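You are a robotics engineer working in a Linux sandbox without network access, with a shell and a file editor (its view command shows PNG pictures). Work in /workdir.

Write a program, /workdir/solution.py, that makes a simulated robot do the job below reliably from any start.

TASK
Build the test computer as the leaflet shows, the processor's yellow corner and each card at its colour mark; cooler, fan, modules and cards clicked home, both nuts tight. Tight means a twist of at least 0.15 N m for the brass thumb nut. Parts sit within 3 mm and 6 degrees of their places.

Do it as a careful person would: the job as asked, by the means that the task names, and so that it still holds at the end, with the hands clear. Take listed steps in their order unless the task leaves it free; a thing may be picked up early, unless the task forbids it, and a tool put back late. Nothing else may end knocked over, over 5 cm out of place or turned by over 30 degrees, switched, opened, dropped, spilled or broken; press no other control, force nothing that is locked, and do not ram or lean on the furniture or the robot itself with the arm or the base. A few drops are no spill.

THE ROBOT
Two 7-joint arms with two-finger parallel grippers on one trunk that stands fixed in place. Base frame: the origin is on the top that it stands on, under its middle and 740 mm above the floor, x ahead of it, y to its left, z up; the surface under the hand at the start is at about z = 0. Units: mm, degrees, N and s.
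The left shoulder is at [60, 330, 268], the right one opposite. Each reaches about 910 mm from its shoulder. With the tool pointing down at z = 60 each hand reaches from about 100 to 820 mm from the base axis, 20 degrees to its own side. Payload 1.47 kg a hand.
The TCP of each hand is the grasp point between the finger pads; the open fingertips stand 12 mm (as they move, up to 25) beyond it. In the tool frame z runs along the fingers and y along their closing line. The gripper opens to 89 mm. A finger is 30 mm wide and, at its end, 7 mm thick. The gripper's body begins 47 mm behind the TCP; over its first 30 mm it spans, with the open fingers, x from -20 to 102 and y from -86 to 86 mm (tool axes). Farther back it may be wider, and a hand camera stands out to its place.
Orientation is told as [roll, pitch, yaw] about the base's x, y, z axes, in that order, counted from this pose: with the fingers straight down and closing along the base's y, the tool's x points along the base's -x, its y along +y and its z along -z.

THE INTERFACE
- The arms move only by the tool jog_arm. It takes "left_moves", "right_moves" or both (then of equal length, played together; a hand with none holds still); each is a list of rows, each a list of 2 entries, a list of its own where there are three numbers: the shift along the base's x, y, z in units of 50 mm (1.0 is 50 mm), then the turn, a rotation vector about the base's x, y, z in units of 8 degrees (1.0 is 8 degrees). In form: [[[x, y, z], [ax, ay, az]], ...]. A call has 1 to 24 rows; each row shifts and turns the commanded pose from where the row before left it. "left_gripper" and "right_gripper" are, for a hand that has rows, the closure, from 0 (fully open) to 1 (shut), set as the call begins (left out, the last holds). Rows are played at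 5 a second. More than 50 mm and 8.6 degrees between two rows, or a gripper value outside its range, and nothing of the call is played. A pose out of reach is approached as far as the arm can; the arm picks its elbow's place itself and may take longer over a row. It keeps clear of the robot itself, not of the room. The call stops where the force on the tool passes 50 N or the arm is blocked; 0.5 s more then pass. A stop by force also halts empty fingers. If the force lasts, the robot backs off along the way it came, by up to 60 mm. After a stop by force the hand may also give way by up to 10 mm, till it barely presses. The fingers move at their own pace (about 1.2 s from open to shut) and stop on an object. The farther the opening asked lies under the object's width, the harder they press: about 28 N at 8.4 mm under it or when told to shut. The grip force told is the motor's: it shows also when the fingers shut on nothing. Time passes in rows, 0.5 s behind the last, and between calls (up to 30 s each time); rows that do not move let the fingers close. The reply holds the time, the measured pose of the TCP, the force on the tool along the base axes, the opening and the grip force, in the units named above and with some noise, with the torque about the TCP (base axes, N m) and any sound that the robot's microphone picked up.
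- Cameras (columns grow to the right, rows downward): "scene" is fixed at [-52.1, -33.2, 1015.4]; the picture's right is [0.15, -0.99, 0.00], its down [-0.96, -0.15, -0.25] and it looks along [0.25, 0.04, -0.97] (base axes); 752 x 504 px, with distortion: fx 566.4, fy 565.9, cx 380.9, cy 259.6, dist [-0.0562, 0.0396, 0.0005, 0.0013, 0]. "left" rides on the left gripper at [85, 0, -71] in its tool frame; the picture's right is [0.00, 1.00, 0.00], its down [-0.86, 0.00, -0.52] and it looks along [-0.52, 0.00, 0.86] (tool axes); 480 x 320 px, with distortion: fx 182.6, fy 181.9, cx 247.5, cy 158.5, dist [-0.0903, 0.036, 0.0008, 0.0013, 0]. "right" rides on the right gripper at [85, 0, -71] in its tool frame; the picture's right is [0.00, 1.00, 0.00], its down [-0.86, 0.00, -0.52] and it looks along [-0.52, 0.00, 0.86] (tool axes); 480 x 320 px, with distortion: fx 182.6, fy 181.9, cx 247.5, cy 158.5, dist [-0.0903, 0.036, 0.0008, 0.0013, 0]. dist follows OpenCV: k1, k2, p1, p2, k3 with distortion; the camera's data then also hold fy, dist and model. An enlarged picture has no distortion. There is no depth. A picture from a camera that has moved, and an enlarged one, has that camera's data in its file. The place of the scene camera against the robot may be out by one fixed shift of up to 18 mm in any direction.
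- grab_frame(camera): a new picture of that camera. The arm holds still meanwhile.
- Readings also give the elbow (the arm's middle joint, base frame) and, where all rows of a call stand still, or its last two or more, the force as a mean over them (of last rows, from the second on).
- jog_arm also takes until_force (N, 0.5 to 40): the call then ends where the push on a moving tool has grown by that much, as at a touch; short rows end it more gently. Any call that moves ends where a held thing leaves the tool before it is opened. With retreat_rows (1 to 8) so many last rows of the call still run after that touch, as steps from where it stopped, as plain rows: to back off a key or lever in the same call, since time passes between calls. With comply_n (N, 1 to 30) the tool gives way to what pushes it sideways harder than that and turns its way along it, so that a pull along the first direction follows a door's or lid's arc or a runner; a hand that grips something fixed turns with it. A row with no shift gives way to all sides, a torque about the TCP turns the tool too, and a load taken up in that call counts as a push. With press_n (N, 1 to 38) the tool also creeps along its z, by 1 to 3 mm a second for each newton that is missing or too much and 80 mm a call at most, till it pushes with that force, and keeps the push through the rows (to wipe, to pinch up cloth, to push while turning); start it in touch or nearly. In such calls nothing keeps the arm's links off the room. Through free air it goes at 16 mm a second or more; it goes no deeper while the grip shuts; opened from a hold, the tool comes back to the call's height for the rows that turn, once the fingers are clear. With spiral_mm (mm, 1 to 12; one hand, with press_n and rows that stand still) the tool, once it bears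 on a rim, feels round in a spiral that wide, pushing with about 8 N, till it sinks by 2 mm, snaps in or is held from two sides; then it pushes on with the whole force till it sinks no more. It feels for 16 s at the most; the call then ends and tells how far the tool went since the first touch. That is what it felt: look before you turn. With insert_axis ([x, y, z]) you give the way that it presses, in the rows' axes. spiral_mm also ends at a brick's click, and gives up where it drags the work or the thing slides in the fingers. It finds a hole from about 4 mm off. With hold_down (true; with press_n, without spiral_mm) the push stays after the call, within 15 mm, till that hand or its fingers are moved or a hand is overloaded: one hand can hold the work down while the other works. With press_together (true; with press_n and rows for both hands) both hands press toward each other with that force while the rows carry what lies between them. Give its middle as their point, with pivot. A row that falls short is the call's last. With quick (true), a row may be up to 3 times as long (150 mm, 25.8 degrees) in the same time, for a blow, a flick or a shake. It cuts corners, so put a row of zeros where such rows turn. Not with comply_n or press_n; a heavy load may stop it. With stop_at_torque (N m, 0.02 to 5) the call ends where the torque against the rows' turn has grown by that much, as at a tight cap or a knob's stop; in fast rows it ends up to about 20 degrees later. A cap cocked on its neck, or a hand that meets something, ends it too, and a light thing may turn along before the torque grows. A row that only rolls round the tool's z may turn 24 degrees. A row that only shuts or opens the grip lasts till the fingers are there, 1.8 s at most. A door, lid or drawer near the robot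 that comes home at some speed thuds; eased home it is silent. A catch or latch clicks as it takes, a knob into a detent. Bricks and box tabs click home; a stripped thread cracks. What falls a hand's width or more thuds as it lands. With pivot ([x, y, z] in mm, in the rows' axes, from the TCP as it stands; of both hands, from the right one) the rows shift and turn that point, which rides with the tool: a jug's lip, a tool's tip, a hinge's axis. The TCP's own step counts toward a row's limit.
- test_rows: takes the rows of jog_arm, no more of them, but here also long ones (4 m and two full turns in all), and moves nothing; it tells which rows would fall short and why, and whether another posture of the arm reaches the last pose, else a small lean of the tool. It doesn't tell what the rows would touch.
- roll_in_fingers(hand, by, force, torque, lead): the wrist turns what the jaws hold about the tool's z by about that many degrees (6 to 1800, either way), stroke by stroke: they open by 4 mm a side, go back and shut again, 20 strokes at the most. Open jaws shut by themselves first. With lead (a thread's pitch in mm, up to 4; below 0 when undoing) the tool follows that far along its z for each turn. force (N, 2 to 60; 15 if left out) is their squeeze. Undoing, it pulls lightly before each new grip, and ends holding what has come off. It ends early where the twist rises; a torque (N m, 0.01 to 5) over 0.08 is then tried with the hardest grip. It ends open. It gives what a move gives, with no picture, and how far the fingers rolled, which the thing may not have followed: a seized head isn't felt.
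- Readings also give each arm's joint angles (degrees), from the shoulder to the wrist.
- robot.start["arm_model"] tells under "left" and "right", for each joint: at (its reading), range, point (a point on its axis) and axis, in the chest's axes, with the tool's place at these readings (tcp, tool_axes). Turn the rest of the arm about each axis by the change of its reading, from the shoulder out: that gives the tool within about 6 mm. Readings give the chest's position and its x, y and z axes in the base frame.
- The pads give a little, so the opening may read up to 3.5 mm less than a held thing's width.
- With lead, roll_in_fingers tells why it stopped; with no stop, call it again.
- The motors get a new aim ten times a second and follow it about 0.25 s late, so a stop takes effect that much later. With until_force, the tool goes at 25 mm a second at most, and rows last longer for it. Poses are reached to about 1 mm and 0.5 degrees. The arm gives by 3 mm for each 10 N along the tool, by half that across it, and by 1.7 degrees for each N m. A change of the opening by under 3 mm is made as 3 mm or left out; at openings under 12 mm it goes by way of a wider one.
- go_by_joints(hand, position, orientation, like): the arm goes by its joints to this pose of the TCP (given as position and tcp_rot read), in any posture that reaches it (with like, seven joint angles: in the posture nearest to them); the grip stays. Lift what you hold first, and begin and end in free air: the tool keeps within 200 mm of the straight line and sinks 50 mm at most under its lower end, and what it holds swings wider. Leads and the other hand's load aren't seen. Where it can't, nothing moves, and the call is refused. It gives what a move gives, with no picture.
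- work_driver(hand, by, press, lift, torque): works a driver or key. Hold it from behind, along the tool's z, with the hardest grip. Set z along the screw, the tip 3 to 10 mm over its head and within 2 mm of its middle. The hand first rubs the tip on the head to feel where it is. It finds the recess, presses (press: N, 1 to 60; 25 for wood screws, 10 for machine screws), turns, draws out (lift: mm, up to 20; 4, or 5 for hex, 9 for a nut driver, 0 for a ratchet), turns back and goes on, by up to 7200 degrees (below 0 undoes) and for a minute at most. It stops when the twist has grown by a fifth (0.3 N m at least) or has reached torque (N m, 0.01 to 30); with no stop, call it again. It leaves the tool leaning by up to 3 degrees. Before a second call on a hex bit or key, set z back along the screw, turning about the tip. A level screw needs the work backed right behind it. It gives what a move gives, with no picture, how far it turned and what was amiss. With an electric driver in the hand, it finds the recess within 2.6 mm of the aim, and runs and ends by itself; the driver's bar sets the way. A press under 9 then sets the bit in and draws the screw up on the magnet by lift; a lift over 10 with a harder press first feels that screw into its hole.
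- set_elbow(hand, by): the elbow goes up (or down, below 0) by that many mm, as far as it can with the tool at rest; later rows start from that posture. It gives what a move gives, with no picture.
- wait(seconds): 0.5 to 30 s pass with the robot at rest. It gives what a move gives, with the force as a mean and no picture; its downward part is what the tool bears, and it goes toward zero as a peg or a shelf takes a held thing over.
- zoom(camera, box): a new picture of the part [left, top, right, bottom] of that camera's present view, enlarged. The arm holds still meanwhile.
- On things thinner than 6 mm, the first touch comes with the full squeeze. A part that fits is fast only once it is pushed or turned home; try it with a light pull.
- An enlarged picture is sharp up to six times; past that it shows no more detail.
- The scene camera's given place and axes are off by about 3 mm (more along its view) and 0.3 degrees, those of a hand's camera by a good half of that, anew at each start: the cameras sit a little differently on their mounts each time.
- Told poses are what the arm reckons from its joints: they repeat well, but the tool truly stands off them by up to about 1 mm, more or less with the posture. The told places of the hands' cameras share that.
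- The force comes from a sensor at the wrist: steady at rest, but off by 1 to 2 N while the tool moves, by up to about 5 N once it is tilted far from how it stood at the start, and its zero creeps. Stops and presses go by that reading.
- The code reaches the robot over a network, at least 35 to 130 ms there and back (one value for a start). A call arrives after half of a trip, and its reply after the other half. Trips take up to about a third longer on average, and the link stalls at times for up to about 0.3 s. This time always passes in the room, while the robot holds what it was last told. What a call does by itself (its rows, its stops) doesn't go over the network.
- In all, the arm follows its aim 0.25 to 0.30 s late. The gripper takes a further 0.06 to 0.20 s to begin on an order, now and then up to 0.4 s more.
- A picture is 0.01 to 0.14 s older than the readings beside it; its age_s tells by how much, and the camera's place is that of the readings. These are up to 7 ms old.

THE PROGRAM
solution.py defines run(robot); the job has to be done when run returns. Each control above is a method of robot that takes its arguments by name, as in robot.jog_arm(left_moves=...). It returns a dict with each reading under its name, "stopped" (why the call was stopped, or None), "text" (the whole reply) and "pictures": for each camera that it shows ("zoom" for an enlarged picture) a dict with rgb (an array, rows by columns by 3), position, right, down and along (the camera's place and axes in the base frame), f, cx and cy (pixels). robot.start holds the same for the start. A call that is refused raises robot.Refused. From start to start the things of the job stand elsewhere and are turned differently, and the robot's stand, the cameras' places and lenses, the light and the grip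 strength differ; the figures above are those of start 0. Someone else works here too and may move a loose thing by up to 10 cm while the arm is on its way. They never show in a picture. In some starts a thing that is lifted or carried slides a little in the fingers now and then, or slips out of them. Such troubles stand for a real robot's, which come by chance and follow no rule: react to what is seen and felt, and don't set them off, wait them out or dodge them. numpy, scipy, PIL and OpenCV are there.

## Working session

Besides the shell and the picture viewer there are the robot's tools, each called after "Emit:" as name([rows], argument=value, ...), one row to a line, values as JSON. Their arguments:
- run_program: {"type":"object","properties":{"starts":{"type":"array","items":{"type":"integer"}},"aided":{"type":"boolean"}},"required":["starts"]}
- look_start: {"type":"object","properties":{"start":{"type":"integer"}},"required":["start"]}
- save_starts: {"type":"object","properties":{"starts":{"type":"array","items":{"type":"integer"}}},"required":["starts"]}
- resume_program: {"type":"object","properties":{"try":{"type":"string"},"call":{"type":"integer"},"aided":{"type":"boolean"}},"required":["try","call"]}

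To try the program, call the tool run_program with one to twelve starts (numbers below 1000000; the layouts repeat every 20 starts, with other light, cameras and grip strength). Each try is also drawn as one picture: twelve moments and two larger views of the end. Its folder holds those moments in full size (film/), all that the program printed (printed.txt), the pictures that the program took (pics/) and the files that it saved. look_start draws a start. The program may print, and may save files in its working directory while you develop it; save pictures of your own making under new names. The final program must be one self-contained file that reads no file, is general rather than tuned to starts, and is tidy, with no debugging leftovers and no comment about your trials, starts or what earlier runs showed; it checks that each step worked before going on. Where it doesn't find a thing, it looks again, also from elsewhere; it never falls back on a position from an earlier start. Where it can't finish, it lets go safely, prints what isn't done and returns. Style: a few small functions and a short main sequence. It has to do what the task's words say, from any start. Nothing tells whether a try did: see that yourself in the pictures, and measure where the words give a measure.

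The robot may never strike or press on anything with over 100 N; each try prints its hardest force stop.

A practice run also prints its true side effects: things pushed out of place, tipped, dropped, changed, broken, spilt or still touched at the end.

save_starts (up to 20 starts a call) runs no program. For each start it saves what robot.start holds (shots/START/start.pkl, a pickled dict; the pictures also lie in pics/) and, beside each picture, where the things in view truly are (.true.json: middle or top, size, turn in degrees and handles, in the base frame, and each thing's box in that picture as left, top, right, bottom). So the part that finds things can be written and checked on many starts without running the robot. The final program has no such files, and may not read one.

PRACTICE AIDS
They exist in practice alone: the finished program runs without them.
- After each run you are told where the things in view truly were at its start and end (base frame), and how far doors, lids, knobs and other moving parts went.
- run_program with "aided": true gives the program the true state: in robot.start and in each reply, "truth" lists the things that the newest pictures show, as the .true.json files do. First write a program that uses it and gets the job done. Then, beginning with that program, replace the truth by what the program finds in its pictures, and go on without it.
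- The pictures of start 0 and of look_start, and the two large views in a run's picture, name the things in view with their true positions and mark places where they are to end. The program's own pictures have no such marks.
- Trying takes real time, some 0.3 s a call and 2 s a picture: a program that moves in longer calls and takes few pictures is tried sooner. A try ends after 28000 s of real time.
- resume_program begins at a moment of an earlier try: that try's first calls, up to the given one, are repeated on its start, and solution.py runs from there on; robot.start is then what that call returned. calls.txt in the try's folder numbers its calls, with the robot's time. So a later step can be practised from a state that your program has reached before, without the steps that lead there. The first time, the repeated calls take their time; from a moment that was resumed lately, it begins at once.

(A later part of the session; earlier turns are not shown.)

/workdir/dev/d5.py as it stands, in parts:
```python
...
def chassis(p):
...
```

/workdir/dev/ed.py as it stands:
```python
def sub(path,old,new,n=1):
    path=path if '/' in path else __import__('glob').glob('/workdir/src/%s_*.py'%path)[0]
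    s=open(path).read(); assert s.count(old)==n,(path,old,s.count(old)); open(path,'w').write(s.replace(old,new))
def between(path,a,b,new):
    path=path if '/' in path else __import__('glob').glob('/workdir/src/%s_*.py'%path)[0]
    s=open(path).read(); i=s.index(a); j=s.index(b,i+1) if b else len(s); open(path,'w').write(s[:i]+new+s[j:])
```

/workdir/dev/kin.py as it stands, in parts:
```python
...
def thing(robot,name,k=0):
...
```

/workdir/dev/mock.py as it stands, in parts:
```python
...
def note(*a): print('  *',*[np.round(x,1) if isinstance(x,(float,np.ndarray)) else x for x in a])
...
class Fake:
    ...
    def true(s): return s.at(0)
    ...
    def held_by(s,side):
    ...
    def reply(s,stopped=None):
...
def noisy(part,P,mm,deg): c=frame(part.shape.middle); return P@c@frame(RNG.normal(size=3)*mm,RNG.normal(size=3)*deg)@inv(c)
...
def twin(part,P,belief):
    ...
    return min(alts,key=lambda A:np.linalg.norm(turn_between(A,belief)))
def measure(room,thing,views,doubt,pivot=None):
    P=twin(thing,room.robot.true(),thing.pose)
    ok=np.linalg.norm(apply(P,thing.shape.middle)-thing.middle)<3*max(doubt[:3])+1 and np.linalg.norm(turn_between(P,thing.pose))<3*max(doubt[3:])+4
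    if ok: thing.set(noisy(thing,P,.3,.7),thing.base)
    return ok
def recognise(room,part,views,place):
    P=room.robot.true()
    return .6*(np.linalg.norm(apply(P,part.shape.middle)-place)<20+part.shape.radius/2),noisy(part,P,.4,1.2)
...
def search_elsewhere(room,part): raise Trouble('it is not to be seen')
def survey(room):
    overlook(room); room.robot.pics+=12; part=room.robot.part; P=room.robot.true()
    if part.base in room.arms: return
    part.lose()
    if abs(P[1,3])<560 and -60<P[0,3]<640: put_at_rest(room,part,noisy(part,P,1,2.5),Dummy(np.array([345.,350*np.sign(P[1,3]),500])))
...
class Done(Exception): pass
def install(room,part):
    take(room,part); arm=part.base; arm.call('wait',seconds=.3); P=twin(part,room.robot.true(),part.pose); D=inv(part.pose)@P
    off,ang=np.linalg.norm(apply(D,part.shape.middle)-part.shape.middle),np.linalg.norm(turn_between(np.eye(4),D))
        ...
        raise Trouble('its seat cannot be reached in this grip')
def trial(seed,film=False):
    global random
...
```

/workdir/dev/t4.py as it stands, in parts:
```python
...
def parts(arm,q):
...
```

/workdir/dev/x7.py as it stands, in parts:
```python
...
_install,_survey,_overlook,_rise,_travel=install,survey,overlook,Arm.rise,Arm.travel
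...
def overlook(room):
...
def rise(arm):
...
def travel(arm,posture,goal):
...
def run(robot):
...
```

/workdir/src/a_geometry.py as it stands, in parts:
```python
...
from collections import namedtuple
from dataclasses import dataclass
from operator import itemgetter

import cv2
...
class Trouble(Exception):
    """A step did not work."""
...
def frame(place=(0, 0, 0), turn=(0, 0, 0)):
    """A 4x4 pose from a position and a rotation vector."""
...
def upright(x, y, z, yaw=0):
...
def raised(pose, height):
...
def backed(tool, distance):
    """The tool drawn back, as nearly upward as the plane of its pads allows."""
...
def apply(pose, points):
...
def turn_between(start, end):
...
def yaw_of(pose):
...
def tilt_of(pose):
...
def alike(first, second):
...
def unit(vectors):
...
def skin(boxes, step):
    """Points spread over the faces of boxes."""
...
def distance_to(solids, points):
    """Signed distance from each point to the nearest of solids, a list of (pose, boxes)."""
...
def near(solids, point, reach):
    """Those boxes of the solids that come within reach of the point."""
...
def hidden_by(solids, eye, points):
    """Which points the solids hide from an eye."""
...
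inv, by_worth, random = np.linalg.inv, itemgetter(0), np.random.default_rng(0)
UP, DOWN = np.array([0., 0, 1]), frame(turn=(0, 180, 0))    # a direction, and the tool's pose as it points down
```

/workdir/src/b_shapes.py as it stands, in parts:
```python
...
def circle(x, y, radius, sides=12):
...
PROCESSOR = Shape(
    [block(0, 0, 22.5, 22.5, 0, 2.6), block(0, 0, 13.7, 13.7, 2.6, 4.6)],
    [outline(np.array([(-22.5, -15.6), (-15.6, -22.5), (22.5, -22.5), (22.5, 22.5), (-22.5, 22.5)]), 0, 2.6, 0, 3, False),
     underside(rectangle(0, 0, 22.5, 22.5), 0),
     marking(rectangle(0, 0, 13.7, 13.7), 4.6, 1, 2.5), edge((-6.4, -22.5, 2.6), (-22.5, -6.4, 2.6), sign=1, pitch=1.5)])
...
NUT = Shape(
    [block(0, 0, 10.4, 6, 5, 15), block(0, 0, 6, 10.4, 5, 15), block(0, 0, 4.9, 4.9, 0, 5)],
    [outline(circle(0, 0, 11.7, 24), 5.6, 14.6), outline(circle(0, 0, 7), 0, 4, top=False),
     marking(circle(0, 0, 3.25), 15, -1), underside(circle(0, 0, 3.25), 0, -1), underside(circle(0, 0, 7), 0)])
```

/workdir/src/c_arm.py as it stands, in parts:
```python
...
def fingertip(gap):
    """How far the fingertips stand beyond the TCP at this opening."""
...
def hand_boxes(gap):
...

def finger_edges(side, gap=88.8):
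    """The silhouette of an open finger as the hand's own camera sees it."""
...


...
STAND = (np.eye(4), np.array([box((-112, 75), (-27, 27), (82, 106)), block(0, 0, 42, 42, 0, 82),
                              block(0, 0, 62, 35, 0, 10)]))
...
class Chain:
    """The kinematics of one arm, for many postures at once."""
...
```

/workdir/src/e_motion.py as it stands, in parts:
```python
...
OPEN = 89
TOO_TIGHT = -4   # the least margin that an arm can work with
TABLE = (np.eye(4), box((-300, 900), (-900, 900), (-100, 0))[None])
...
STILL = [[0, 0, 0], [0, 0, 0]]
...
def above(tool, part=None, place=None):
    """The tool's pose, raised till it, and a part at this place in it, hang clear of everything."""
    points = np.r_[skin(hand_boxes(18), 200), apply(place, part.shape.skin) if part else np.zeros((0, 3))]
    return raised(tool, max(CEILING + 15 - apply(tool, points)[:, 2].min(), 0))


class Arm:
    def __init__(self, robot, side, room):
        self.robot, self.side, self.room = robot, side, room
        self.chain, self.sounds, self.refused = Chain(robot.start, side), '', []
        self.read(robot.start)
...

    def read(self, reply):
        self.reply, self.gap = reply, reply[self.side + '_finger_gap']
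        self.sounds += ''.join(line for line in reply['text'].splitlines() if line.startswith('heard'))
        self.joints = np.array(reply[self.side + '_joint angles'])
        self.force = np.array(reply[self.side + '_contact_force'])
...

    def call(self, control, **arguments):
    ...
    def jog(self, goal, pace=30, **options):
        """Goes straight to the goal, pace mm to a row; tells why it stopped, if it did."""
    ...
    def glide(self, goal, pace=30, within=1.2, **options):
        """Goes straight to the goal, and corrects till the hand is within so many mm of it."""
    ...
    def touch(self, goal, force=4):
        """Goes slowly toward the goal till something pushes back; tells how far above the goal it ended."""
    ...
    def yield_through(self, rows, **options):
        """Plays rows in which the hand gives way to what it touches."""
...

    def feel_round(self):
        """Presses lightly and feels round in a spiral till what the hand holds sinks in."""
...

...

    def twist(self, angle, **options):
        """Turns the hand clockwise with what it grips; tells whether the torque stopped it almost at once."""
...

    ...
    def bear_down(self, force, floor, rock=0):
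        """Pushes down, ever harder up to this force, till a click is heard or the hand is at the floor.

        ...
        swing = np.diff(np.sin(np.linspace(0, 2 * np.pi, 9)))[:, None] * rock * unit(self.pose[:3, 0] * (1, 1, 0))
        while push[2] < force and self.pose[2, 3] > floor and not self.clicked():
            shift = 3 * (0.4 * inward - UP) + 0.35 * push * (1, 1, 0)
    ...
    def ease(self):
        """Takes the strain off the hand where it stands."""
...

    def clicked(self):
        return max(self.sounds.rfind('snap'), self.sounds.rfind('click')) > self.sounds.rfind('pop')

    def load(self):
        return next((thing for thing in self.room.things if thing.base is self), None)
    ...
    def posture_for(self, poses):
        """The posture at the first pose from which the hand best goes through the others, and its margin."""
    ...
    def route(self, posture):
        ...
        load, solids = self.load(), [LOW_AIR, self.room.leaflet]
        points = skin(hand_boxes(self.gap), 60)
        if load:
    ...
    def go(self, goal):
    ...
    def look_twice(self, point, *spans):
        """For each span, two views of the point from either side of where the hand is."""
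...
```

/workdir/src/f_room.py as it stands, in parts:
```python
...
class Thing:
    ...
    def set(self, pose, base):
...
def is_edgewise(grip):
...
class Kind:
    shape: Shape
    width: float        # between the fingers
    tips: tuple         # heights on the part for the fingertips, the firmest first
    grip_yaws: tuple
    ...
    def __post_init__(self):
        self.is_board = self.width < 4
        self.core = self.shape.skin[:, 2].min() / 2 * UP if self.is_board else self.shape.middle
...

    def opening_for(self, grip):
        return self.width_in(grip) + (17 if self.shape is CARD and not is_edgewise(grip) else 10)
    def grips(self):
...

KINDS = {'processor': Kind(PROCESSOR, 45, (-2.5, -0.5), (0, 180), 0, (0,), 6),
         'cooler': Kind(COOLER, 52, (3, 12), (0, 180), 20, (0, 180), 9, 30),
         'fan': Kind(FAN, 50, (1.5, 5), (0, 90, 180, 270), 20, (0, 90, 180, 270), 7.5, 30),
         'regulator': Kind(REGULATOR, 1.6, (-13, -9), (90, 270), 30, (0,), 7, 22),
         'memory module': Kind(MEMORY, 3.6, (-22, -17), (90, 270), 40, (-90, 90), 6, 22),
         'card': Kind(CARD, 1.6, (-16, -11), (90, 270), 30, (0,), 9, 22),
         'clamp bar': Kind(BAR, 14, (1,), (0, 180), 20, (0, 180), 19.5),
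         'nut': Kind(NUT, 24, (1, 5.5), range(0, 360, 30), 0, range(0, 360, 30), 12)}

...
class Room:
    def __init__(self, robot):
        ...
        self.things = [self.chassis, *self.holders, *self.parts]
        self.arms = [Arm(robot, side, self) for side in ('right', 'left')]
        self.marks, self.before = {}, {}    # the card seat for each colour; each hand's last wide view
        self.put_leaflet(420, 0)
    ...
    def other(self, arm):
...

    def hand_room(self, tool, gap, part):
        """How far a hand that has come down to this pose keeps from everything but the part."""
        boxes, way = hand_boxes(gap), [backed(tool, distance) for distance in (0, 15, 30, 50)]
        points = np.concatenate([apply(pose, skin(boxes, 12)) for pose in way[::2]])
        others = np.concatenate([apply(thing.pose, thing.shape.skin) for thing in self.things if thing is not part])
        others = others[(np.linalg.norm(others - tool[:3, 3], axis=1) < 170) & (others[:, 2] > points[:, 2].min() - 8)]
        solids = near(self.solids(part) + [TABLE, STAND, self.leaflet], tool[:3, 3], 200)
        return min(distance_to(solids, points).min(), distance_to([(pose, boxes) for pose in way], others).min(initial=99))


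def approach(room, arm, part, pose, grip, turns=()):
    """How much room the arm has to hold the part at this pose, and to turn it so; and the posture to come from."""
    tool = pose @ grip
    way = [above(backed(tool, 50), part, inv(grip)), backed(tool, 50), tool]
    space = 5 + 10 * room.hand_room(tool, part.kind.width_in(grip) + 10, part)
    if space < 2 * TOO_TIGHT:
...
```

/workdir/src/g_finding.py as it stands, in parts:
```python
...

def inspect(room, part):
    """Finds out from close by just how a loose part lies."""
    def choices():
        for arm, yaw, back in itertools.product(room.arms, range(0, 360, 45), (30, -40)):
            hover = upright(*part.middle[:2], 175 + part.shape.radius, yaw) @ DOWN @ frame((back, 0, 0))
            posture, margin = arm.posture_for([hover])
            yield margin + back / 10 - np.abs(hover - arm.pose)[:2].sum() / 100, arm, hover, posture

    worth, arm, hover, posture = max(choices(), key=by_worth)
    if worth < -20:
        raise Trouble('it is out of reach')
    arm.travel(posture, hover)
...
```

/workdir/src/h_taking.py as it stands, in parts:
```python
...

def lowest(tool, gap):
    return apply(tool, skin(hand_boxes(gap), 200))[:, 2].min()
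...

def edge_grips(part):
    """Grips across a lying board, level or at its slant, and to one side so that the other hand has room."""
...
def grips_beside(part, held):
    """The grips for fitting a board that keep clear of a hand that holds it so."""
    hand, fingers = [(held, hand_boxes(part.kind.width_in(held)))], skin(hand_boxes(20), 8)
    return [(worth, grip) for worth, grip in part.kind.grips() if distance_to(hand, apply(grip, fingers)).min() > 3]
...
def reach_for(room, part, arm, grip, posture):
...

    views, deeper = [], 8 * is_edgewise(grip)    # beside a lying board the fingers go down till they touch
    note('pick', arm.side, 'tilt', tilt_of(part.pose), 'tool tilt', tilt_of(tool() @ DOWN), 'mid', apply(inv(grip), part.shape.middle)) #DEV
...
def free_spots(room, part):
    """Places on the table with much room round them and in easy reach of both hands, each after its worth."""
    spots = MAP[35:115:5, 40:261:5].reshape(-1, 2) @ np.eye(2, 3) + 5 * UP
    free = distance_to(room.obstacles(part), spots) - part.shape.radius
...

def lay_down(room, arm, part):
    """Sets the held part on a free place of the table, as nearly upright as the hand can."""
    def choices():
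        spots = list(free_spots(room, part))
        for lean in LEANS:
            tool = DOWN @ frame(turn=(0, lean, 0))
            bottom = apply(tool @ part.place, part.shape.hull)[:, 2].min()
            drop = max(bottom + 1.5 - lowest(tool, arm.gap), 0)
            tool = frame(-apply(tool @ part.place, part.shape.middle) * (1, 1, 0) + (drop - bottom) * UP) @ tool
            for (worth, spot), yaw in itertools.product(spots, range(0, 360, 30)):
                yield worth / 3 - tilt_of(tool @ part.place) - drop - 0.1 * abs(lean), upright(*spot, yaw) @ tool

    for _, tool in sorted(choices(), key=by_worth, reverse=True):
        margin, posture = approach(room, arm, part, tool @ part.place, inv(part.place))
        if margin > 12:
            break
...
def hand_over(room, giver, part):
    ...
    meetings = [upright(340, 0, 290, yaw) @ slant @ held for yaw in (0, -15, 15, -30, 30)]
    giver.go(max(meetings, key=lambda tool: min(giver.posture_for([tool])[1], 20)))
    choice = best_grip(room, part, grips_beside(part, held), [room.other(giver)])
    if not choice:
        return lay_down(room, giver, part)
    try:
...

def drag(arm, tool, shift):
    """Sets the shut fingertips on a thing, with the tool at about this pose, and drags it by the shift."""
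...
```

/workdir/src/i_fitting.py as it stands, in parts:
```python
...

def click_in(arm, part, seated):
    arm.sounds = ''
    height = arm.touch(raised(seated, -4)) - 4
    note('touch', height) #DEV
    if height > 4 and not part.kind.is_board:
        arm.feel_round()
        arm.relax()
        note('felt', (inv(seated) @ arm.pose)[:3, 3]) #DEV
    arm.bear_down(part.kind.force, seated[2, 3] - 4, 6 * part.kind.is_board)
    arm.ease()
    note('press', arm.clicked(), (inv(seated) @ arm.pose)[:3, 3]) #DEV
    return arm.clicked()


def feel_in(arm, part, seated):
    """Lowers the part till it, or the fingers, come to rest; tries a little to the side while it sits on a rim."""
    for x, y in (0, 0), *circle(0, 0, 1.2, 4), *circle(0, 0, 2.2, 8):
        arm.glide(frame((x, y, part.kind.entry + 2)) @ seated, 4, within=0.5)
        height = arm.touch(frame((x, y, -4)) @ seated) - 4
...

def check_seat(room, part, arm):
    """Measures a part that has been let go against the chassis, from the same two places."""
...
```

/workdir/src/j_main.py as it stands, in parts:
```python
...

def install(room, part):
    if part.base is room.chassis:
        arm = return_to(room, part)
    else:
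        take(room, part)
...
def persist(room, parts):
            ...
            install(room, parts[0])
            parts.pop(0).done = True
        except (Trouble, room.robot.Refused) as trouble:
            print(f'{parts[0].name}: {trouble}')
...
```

```bash
cd /workdir && cp -r src v/src_c11 && export PYTHONPATH=$PYTHONPATH:dev; cat > v/e1.py <<'EOF'
from ed import *
sub('a',"from dataclasses import dataclass\n","from dataclasses import dataclass\nfrom functools import cache\n")
sub('c','''def finger_edges(''','''@cache
def hand_skin(gap, step=200):
    return skin(hand_boxes(gap), step)


def lowest(tool, gap):
    return apply(tool, hand_skin(round(gap)))[:, 2].min()


def finger_edges(''')
sub('e',"skin(hand_boxes(18), 200)","hand_skin(18)")
sub('e',"skin(hand_boxes(self.gap), 60)","hand_skin(round(self.gap), 60)")
# clicks
sub('e',"self.chain, self.sounds, self.refused = Chain(robot.start, side), '', []","self.chain, self.refused = Chain(robot.start, side), []")
sub('e',"""        self.sounds += ''.join(line for line in reply['text'].splitlines() if line.startswith('heard'))
""","""        heard = ''.join(line for line in reply['text'].splitlines() if line.startswith('heard'))
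        self.room.clicks += heard.count('snap') + heard.count('click') - heard.count('pop')
""")
sub('e',"and not self.clicked():","and self.room.clicks < 1:")
between('e',"    def clicked(self):","    def load(self):","")
between('e',"    def feel_round(self):","    def twist(",'''    def press(self, force, rows, **options):
        """Pushes straight down with this force while so many rows pass. The push stays."""
        self.yield_through([STILL] * rows, press_n=force, insert_axis=[0, 0, -1], **options)

    def feel_round(self):
        """Presses lightly and feels round in a spiral till what the hand holds sinks in."""
        self.press(10, 4, spiral_mm=4)

    def relax(self):
        self.press(1, 6, comply_n=1)

''')
sub('f',"        self.arms = [Arm(robot, side, self) for side in ('right', 'left')]\n","""        self.clicks = 0    # catches that have taken since the last part was done, less those that have let go
        self.arms = [Arm(robot, side, self) for side in ('right', 'left')]
""")
between('i',"def click_in(","def feel_in(",'''def click_in(arm, part, seated):
    """Presses the part home, and with it what has come loose under it. Pins that do not slip in are felt in."""
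    height = arm.touch(raised(seated, -4)) - 4
    note('touch', height) #DEV
    if height > 4 and not part.kind.is_board:
        arm.press(12, 12, comply_n=1)
        note('pressed', (inv(seated) @ arm.pose)[:3, 3]) #DEV
        if arm.pose[2, 3] > seated[2, 3] + 3.5:
            arm.feel_round()
        arm.relax()
        note('felt', (inv(seated) @ arm.pose)[:3, 3]) #DEV
    arm.bear_down(part.kind.force, seated[2, 3] - 4, 6 * part.kind.is_board)
    arm.ease()
    note('press', arm.room.clicks, (inv(seated) @ arm.pose)[:3, 3]) #DEV
    return arm.room.clicks > 0


''')
sub('j',"            parts.pop(0).done = True\n","            parts.pop(0).done, room.clicks = True, 0\n")
# kinds
sub('f',"    width: float        # between the fingers\n","    widths: tuple       # along its x, y and z, where the fingers can close on it\n")
between('f',"        self.is_board = self.width < 4","    def opening_for",'''        self.is_board = 0 < self.widths[0] < 4
        self.width = self.widths[0 if self.is_board else 1]
        self.core = -self.widths[2] / 2 * UP if self.is_board else self.shape.middle

    def width_in(self, grip):
        return self.widths[np.abs(grip[:3, 1]).argmax()]

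''')
for a,b in (('PROCESSOR, 45,','PROCESSOR, (45, 45, 4.6),'),('COOLER, 52,','COOLER, (52, 52, 0),'),('FAN, 50,','FAN, (50, 50, 12),'),('REGULATOR, 1.6,','REGULATOR, (1.6, 66, 42),'),('MEMORY, 3.6,','MEMORY, (3.6, 0, 31),'),('CARD, 1.6,','CARD, (1.6, 0, 70),'),('BAR, 14,','BAR, (0, 14, 8),'),('NUT, 24,','NUT, (24, 24, 15),')): sub('f','Kind('+a,'Kind('+b)
between('f',"    def hand_room(","def approach(",'''    def hand_room(self, tool, gap, part):
        """How far a hand that has come down to this pose keeps from everything but the part."""
        solids = near(self.solids(part) + [TABLE, STAND, self.leaflet], tool[:3, 3], 200)
        roughly = distance_to(solids, apply(tool, hand_skin(gap))).min()
        if roughly < -2:
            return roughly
        way = [backed(tool, distance) for distance in (0, 15, 30, 50, 80)]
        points = np.concatenate([apply(pose, hand_skin(gap, 12)) for pose in way[:3:2]])
        others = np.concatenate([apply(thing.pose, thing.shape.skin) for thing in self.things if thing is not part])
        others = others[(np.linalg.norm(others - tool[:3, 3], axis=1) < 170) & (others[:, 2] > points[:, 2].min() - 8)]
        hands = [(pose, hand_boxes(gap)) for pose in way]
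        return min(distance_to(solids, points).min(), distance_to(hands, others).min(initial=99))


''')
between('h',"def lowest(","def edge_grips(",'''def leaning(heading, roll, lean):
    """A tool's turn from the bearing and slope of its closing line, and its lean about that line."""
    return frame(turn=(0, 0, heading - 90)) @ frame(turn=(roll, 0, 0)) @ DOWN @ frame(turn=(0, lean, 0))


def pinches(part):
    """Grips across any side of a loose part. The deep, central ones from which it can be righted are worth most."""
    kind, pose, bed, radius = part.kind, part.pose, part.bed, part.shape.radius
    for axis in random.choice(np.flatnonzero(kind.widths), 6000):
        spin = upright(0, 0, 0, random.uniform(0, 360) if part.shape is NUT else 0)
        line, width = (pose @ spin)[:3, axis] * random.choice((-1, 1)), kind.widths[axis]
        askew, lean, tip = random.choice((0, random.uniform(-22, 22))), random.uniform(-32, 65), fingertip(width)
        roll = np.degrees(np.arcsin(line[2].clip(-1, 1))) + askew
        if abs(roll) > 45:
            continue
        tool = frame(apply(pose, kind.core)) @ leaning(np.degrees(np.arctan2(line[1], line[0])), roll, lean)
        tool = tool @ frame((random.normal() * (0.35 * radius + 3), 0, 15 - tip))
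        tool = backed(tool, max(bed + 1.5 - lowest(tool, width + 5), 0) + max(random.normal() * 0.4 * radius, 0))
        x, y, z = apply(inv(tool) @ pose, part.shape.hull).T
        between, pressed = y[(np.abs(x) < 17) & (z < tip + 1)], y[(np.abs(x) < 12) & (z < tip - 2)]
        if len(pressed) and np.ptp(pressed) > 0.8 * width and np.ptp(between) < width + 5 and z.min() > -44:
            grip = inv(pose) @ tool @ frame((0, (between.min() + between.max()) / 2, 0))
            x, _, z = apply(inv(grip), part.shape.middle)
            pitch, sideways = np.degrees([np.arctan2(grip[2, 0], -grip[2, 2]), np.arcsin(grip[2, 1].clip(-1, 1))])
            left = 0 if kind.is_board else max(LEANS[0] - pitch, pitch - 55, abs(sideways))
            worth = 3 * min(tip - z, 12) - abs(x) + 1.5 * x * grip[2, 0] - left - 0.1 * abs(pitch) * (not kind.is_board)
            yield worth - 0.2 * abs(lean) - abs(askew) - 0.5 * abs(roll), grip


''')
sub('h',"skin(hand_boxes(20), 8)","hand_skin(20, 8)")
sub('h',"views, deeper = [], 8 * is_edgewise(grip)    # beside a lying board the fingers go down till they touch","views, deeper = [], 8 * (part.kind.is_board and is_edgewise(grip))    # down till they touch beside a lying board")
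between('h',"def lay_down(","    for _, tool in sorted(choices()",'''def lay_down(room, arm, part):
    """Sets the held part on a free place of the table: a board as flat as the hand can, any other as upright."""
    def choices():
        spots = list(free_spots(room, part))
        for lean, roll in itertools.product(LEANS, (0, -40, 40)):
            tool = leaning(90, roll, lean)
            pose = tool @ part.place
            bottom = apply(pose, part.shape.hull)[:, 2].min()
            drop = max(bottom + 1.5 - lowest(tool, arm.gap), 0)
            tilt = np.degrees(np.arccos(min(abs(pose[2, 0]), 1))) if part.kind.is_board else tilt_of(pose)
            tool = frame(-apply(pose, part.shape.middle) * (1, 1, 0) + (drop - bottom) * UP) @ tool
            for (worth, spot), yaw in itertools.product(spots, range(0, 360, 30)):
                yield worth / 3 - tilt - drop - 0.1 * abs(lean) - 0.4 * abs(roll), upright(*spot, yaw) @ tool

''')
sub('h',"spots = MAP[35:115:5, 40:261:5]","spots = MAP[35:115:5, 50:251:5]")
sub('h',"""    giver.go(max(meetings, key=lambda tool: min(giver.posture_for([tool])[1], 20)))
    choice = best_grip(room, part, grips_beside(part, held), [room.other(giver)])
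    if not choice:
""","""    margin, meeting = max(((min(giver.posture_for([tool])[1], 20), tool) for tool in meetings), key=by_worth)
    if margin > 0:
        giver.go(meeting)
    choice = margin > 0 and best_grip(room, part, grips_beside(part, held), [room.other(giver)])
    if not choice:
""")
between('h',"def drag(",None,'''def pushes(room, part):
    """Pushes that take a loose part toward where there is more room: worth, the tool's pose, and the shift."""
    solids, radius, bed = near(room.obstacles(part) + [TABLE], part.middle, 200), part.shape.radius, part.bed
    points, middle = apply(part.pose, part.shape.skin), part.middle
    funnel = np.concatenate([np.c_[circle(*middle[:2], 0.7 * radius + 8 + height / 2), np.full(12, bed + height)]
                             for height in (4, 25, 50, 80)])
    for heading in range(0, 360, 15):
        lane = upright(*middle[:2], 0, heading)
        shifts, (x, y, z) = np.arange(0, 51, 5)[:, None] * lane[:3, 0], apply(inv(lane), points).T
        sunk = (distance_to(solids, points + 2.5 * UP + shifts[:, None]) < 0).sum(1)
        shifts = shifts[:np.argmax(np.r_[sunk > sunk[0] + 1, True]) + 1]
        worths = np.minimum(distance_to(solids, funnel + shifts[:, None]), 20).mean(1) + np.arange(len(shifts)) / 4
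        worths -= np.linalg.norm(middle + shifts - (330, 0, 0), axis=1) / 20
        for _ in range(60):
            tool = leaning(random.uniform(0, 360), *random.normal(size=2) * (12, 15))
            aside, height = random.normal() * 0.3 * radius, bed + max(0.5, random.uniform(-0.3, 0.8) * (z.max() - bed))
            tool[1:3, 3] = aside - fingertip(0) * tool[1, 2], height - lowest(tool, 0)
            hand, met = apply(tool, hand_skin(0, 30)), (np.abs(y - aside) < 20) & (z > height + 0.5)
            if (met & (np.abs(y - aside) < 8)).any():
                tool[0, 3] = x[met].min() - 2.5 - hand[hand[:, 2] < z.max() + 5, 0].max()
                free = distance_to(solids, apply(lane @ tool, hand_skin(0)) + shifts[:, None]).min(1) > 0
                steps = np.argmin(np.r_[free, False]) - 1
                if steps > 1:
                    yield worths[steps] - abs(aside) / 10 - tilt_of(tool @ DOWN) / 20, lane @ tool, shifts[steps]


def push(room, part, choices):
    """Makes the best of these pushes for which an arm has room, with its shut fingertips."""
    def untried_worth(choice):
        return choice[0] - 2 * sum(alike(choice[1], tool) for _, tool in part.failed)

    for (_, tool, shift), arm in itertools.product(sorted(choices, key=untried_worth, reverse=True), room.arms):
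        way = [above(tool), tool, frame(shift / 2) @ tool, frame(shift) @ tool]
        if all(room.hand_room(pose, 0, part) > 0 for pose in way[1:]):
            posture, margin = arm.posture_for(way)
            if margin > 5:
                break
    else:
        raise Trouble('no hand can get at it')
    note('push', arm.side, shift, 'tool tilt', tilt_of(tool @ DOWN), 'z', lowest(tool, 0) - part.bed) #DEV
    part.failed.append((arm, tool))
    arm.travel(posture, way[0])
    arm.grip(0)
    arm.glide(raised(tool, 10), until_force=6)
    arm.touch(raised(tool, -1.5), 2.5)
    start = arm.pose
    arm.jog(frame(shift) @ arm.aim, 3, until_force=5)
    arm.jog(frame(-2 * unit(shift)) @ arm.aim)
    part.set(frame((arm.pose - start)[:3, 3] * (1, 1, 0)) @ part.pose, part.base)
    note('pushed', (arm.pose - start)[:3, 3]) #DEV
    arm.rise()


def is_stuck(room, part):
    """Whether a loose part has something over it, or has withstood the last two tries."""
    way = apply(part.pose, part.shape.skin) + np.arange(25, 100, 3)[:, None, None] * UP
    in_slot = part.kind.is_board and tilt_of(part.pose) < 7
    return not in_slot and (len(part.failed) % 3 == 2 or distance_to(room.solids(part), way).min() < -2.5)


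def fetch(room, part):
    """Picks the part up, if possible in a grip in which it can be fitted; failing that, pushes it elsewhere."""
    if not part.found:
        search_elsewhere(room, part)
    if part.base is None:
        inspect(room, part)
    room.before, is_board = overlook(room), part.kind.is_board
    if part.base is None and is_stuck(room, part):
        return push(room, part, pushes(room, part))
    choice = tilt_of(part.pose) < (60 if is_board else 30) and best_grip(room, part, part.kind.grips(), room.arms)
    part.ready = bool(choice)
    choice = choice or is_board and best_grip(room, part, edge_grips(part), room.arms)
    choice = choice or best_grip(room, part, pinches(part), room.arms, for_seat=False)
    if not choice:
        return push(room, part, pushes(room, part) if part.base is None else [])
    pick(room, part, *choice)
    part.base.rise()
    if not holds(part.base, part.kind.width_in(choice[1])):
        raise Trouble('it slipped out')


def take(room, part):
    """Gets the part into a hand, in a grip in which it can be fitted; first rights, moves or passes it if need be."""
    for _ in range(9):
        if part.base not in room.arms:
            fetch(room, part)
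        elif part.ready:
            return
        elif part.kind.is_board and is_edgewise(inv(part.place)):
            hand_over(room, part.base, part)
        else:
            lay_down(room, part.base, part)
    raise Trouble('it cannot be got into a good grip')
''')
between('i',"def check_seat(",None,'''def nudges(room, part):
    """Pushes on the lid of a processor that lies on the rim of its socket, from the side on which it rides up."""
    wanted = part.seat - part.place[:3, 3] + 30 * part.place[:3, 2]
    for heading, turn in itertools.product(range(0, 360, 90), (0, 180)):
        way = upright(0, 0, 0, heading)[:3, 0]
        tips = frame(apply(part.place, -23.5 * way + 3 * UP)) @ leaning(heading + turn, 0, 0)
        shift = way * (5 + max((part.seat - part.place[:3, 3]) @ way, 0))
        yield wanted @ way, room.chassis.pose @ raised(tips, fingertip(0)), room.chassis.pose[:3, :3] @ shift


def check_seat(room, part, arm):
    """Measures a part that has been let go against the chassis, from the same two places."""
    for _ in range(5):
        arm.grip(OPEN)
        wide, close = arm.look_twice(part.middle, 110, part.shape.span + 15)
        seen = measure(room, room.chassis, wide, (1, 1, 0.3, 0.05, 0.05, 0.5))
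        seen = seen and measure(room, part, close, (2.5, 2.5, 1.5, 2, 2, 2))
        off, most_off, most_tilt = part.place[:3, 3] - part.seat, *((2, 1.6) if part.shape is PROCESSOR else (3, 3))
        note('check', off, tilt_of(part.place), yaw_of(part.place)) #DEV
        if seen and np.abs(off[:2]).max() < most_off and abs(off[2]) < 2 and tilt_of(part.place) < most_tilt:
            return
        if not seen or part.shape is not PROCESSOR:
            break
        push(room, part, nudges(room, part))
    if part.shape is not NUT:
        part.set(part.pose, None)
    raise Trouble('it does not sit right')
''')
sub('j',"""def install(room, part):
""","""def install(room, part):
    if part.shape is PROCESSOR and part.base is None and alike(part.pose, room.chassis.pose @ upright(*part.seat)):
        part.set(part.pose, room.chassis)
""")
between('g',"def inspect(","    worth, arm, hover, posture",'''def inspect(room, part):
    """Finds out from close by just how a loose part lies."""
    def choices():
        points, solids = apply(part.pose, random.choice(part.shape.skin, 60)), room.obstacles(part)
        for arm, yaw, back in itertools.product(room.arms, range(0, 360, 45), (30, -40, 120)):
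            hover = upright(*part.middle[:2], 175 + part.shape.radius, yaw) @ DOWN @ frame((back, 0, 0))
            posture, margin = arm.posture_for([hover])
            hidden = hidden_by(solids, (hover @ arm.mount)[:3, 3], points + 2 * UP).mean()
            yield margin - abs(back - 30) / 8 - 30 * hidden + random.uniform(0, 8), arm, hover, posture

''')
sub('g',"    if worth < -20:","    if worth < -40:")
# mock
between('dev/mock.py',"def measure(","def recognise(",'''def measure(room,thing,views,doubt,pivot=None):
    if thing is room.chassis: return True
    P=twin(thing,room.robot.true(),thing.pose)
    ok=np.linalg.norm(apply(P,thing.shape.middle)-thing.middle)<3*max(doubt[:3])+1 and np.linalg.norm(turn_between(P,thing.pose))<3*max(doubt[3:])+4
    if ok: thing.set(noisy(thing,P,.3,.5),thing.base)
    return ok
''')
between('dev/mock.py',"def install(","    P=twin(part" if False else "def trial(",'''_install=install
def put(room,part):
    arm=part.base; arm.call('wait',seconds=.3); P=twin(part,room.robot.true(),part.pose); D=inv(part.pose)@P
    off,ang=np.linalg.norm(apply(D,part.shape.middle)-part.shape.middle),np.linalg.norm(turn_between(np.eye(4),D))
    if not room.robot.held_by(arm.side) or off>9 or ang>20: raise Trouble('it is not seen in the fingers %.0f %.0f'%(off,ang))
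    part.set(P,arm)
    if best_seat(room,arm,part,inv(part.place))[0]<2*TOO_TIGHT:
        if not part.kind.is_board: lay_down(room,arm,part)
        raise Trouble('its seat cannot be reached in this grip')
    raise Done
def install(room,part):
    try: _install(room,part)
    except Done: return
    off=inv(room.chassis.pose@upright(*part.seat))@room.robot.true(); assert abs(off[2,3])<.5 and tilt_of(off)<1,off
''')
sub('dev/mock.py',"    if part.base in room.arms: return\n","    if part.base in (room.chassis,*room.arms): return\n")
EOF
python3 v/e1.py && time timeout 580 python3 dev/mock.py m1 1 4 8 15 18 1005 1017 2006 3004 3005 4019 5016 6000 6002 6004 6010 6012 6015 11015 11017; python3 dev/ms.py m1 slow; sort -n v/m1.txt | grep " ok " | cut -c1-120
```

```text
Still running in the background as job /tmp/bash_jobs.1000/607739f47efa (pid 11490).
```

```bash
cd /workdir && sleep 5; cat /tmp/bash_jobs.1000/607739f47efa/std*
```

```text
real	9m40.023s
user	0m0.586s
sys	0m0.249s
proc 4/4 c22; cool 2/2 c172; fan 1/1 c97; regu 2/2 c56; memo 2/2 c130; card 0/1 c211; total 11/12
 1005 cool L8 way    chip(-86,69,33) t157           ok  c204 p136 122s !5 {'chassis': 4, 'leaflet': 3} 
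 1017 cool L19 way   chassis(57,-26,41) t90         ok  c140 p64 44s !1  
 2006 fan  L3 way    chip(-100,-38,16) t23          ok  c97 p70 194s !2 {'chassis': 11, 'chip holder': 9, 'memory module': 34} 
 5016 memo L13 seat  table(260,-53,9) t56           ok  c167 p70 87s !1 {'chassis': 13} 
 6000 card L15 seat  chassis(-86,18,31) t90         BAD c211 p196 50s !12 {'chassis': 3} chassis(13,32,247) t41 card: it is not where it was
    1 proc L9 seat   chassis(55,25,28) t4           ok  c17 p22 2s !0  
    4 proc L14 way   chassis(49,25,28) t4           ok  c16 p22 2s !0  
    8 proc L14 seat  chassis(54,25,28) t4           ok  c16 p22 2s !0  
   18 proc L17 way   table(224,-82,7) t10           ok  c41 p26 12s !0  
 1005 cool L8 way    chip(-86,69,33) t157           ok  c204 p136 122s !5 {'chassis': 4, 'leaflet': 3} 
 1017 cool L19 way   chassis(57,-26,41) t90         ok  c140 p64 44s !1  
 2006 fan  L3 way    chip(-100,-38,16) t23          ok  c97 p70 194s !2 {'chassis': 11, 'chip holder': 9, 'memory module
 3004 regu L6 seat   chassis(100,21,37) t43         ok  c56 p28 11s !0 {'leaflet': 2} 
 3005 regu L11 seat  chassis(102,23,34) t53         ok  c56 p28 14s !0  
 4019 memo L13 way   chassis(91,-48,28) t109        ok  c94 p49 29s !1 {'chassis': 6, 'cooler': 6, 'regulator': 3} 
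 5016 memo L13 seat  table(260,-53,9) t56           ok  c167 p70 87s !1 {'chassis': 13} 
```

```bash
cd /workdir && pkill -f mock.py; export PYTHONPATH=$PYTHONPATH:dev; python3 dev/ms.py m1 6000 2006 1005; cat > v/t2.py <<'EOF'
import sys; seed=int(sys.argv[1])
__name__='x'; exec(open('dev/mock.py').read())
import cProfile,pstats
PATIENCE=int(sys.argv[2])
cProfile.run('r=trial(seed)','v/prof'); print(line(r)); print(r['log'][:1500])
pstats.Stats('v/prof').sort_stats('cumtime').print_stats(22)
EOF
timeout 400 python3 v/t2.py 6002 1 | cut -c1-150 | grep -v "^$" | sed 's/<string>//'
```

```text
 1005 cool L8 way    chip(-86,69,33) t157           ok  c204 p136 122s !5 {'chassis': 4, 'leaflet': 3} 
 * pick left tilt 156.0 tool tilt 34.3 mid [23.2 0. 8.9] | * lay [360. -1. 28.9] tool tilt 55.0 part tilt 75.6 margin 30.7 | cooler: it is not where it was | * pick left tilt 178.8 tool tilt 55.8 mid [-30. -1.3 7.5] | * lay [358.7 -11.7 31.6] tool tilt 30.0 part tilt 93.9 margin 35.0 | cooler: it is not where it was | * pick left tilt 178.7 tool tilt 63.6 mid [-29.8 -0.3 12.3] | * lay [359.7 -12. 37.3] tool tilt 30.0 part tilt 85.1 margin 35.0 | cooler: it is not where it was | * pick left tilt 177.0 tool tilt 29.2 mid [-32.1 0. 7.5] | * lay [360. -11.6 29. ] tool tilt 30.0 part tilt 120.9 margin 35.0 | * pick right tilt 179.1 tool tilt 18.0 mid [3.4 0. 8.8] | * lay [360. 10.4 40.4] tool tilt 75.0 part tilt 86.7 margin 19.5 | cooler: it is not where it was | * pick right tilt 179.6 tool tilt 33.7 mid [-38.2 -0. 7.5] | * lay [360. -16.9 29. ] tool tilt 30.0 part tilt 115.9 margin 19.8 | cooler: it is not where it was | * pick right tilt 19.0 tool tilt 27.7 mid [ 2.2 -0. 16.3] | 
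 2006 fan  L3 way    chip(-100,-38,16) t23          ok  c97 p70 194s !2 {'chassis': 11, 'chip holder': 9, 'memory module': 34} 
 * pick left tilt 25.1 tool tilt 37.5 mid [-0.5 0.1 21. ] | fan: the left hand met something | * pick right tilt 22.9 tool tilt 20.2 mid [-18.1 0.8 11.4] | fan: the fingers met something | * push right [-10.6 10.6 0. ] tool tilt 2.9 z 20.2 | * pushed [-9.2 9.2 -0. ] | * pick right tilt 14.4 tool tilt 23.0 mid [16.4 -0.5 15. ] | * lay [446.6 120.5 36. ] tool tilt 30.0 part tilt 14.9 margin 35.0 | * pick left tilt 0.0 tool tilt 0.0 mid [-0. 0. 18.3] | 
 6000 card L15 seat  chassis(-86,18,31) t90         BAD c211 p196 50s !12 {'chassis': 3} chassis(13,32,247) t41 card: it is not where it was
 * pick left tilt 88.2 tool tilt 0.0 mid [-44.2 -3.5 25. ] | * edge [-0.1 0. 8. ] [0. 0. 0.] | * pick right tilt 45.0 tool tilt 52.3 mid [16.5 6.7 40.8] | card: it is not where it was | * pick right tilt 45.0 tool tilt 52.3 mid [ 3.5 6.7 48.3] | card: it is not where it was | * pick right tilt 45.0 tool tilt 52.3 mid [16.5 6.7 40.8] | card: it is not where it was | * pick right tilt 45.0 tool tilt 52.3 mid [ 3.5 6.7 48.3] | card: it is not where it was | * pick right tilt 45.0 tool tilt 52.3 mid [16.5 6.7 40.8] | card: it is not where it was | * pick right tilt 45.0 tool tilt 52.3 mid [ 3.5 6.7 48.3] | card: it is not where it was | * pick right tilt 45.0 tool tilt 52.3 mid [16.5 6.7 40.8] | card: it is not where it was | * pick right tilt 45.0 tool tilt 52.3 mid [ 3.5 6.7 48.3] | card: it is not where it was | * pick right tilt 45.0 tool tilt 52.3 mid [16.5 6.7 40.8] | card: it is not where it was | * pick right tilt 45.0 tool tilt 52.3 mid [ 3.5 6.7 48.3] | card: it is not where it was | * pick right tilt 45.0 tool tilt 52.3 mid [16.5 6.7 40.8] | card: it is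 not where it was | * push right [12.9 48.3 0. ] tool tilt 15.7 z 12.0 | * pushed [12.4 46.4 -0. ] | * pick left tilt 88.5 tool tilt 5.4 mid [-44.2 -3.2 25.4] | * edge [0.5 0. 8. ] [0. 0. 0.] | * pick right tilt 45.0 tool tilt 52.3 mid [ 3.5 6.7 48.3] | card: it is not where it was | 
 6002 card L11 lift  card(-56,4,52) t21             BAD c13 p20 4s !1 {'card': 3} card(-55,4,52) t22 card: the left hand met something
  * pick left tilt 20.7 tool tilt 20.7 mid [-6.1 -6.7 40.3]
card: the left hand met something
Sat Dec 26 00:02:14 2026    v/prof
         1349300 function calls (1345422 primitive calls) in 3.721 seconds
   Ordered by: cumulative time
   List reduced from 413 to 22 due to restriction <22>
   ncalls  tottime  percall  cumtime  percall filename:lineno(function)
      4/3    0.000    0.000    2.037    0.679 :106(go_by_joints)
      4/2    0.000    0.000    2.000    1.000 :679(call)
       70    0.002    0.000    1.755    0.025 :790(posture_for)
      181    0.316    0.002    1.529    0.008 :377(solve)
        1    0.001    0.001    1.361    1.361 :1428(best_grip)
       22    0.001    0.000    1.157    0.053 :1041(approach)
       73    0.008    0.000    1.050    0.014 :393(postures)
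        1    0.000    0.000    1.006    1.006 :831(travel)
       86    0.000    0.000    1.005    0.012 {built-in method builtins.max}
      4/3    0.001    0.000    0.996    0.332 :70(held_by)
       49    0.004    0.000    0.983    0.020 :1346(choices)
      416    0.235    0.001    0.964    0.002 :82(distance_to)
    36183    0.797    0.000    0.797    0.000 {method 'reduce' of 'numpy.ufunc' objects}
       54    0.006    0.000    0.791    0.015 :780(follow)
      652    0.004    0.000    0.609    0.001 :66(tick)
      652    0.599    0.001    0.599    0.001 {built-in method mujoco._functions.mj_step}
       40    0.008    0.000    0.460    0.012 :1027(hand_room)
     8412    0.005    0.000    0.435    0.000 {method 'max' of 'numpy.ndarray' objects}
        2    0.003    0.001    0.390    0.195 :1247(put_at_rest)
      101    0.007    0.000    0.312    0.003 :769(margins)
```

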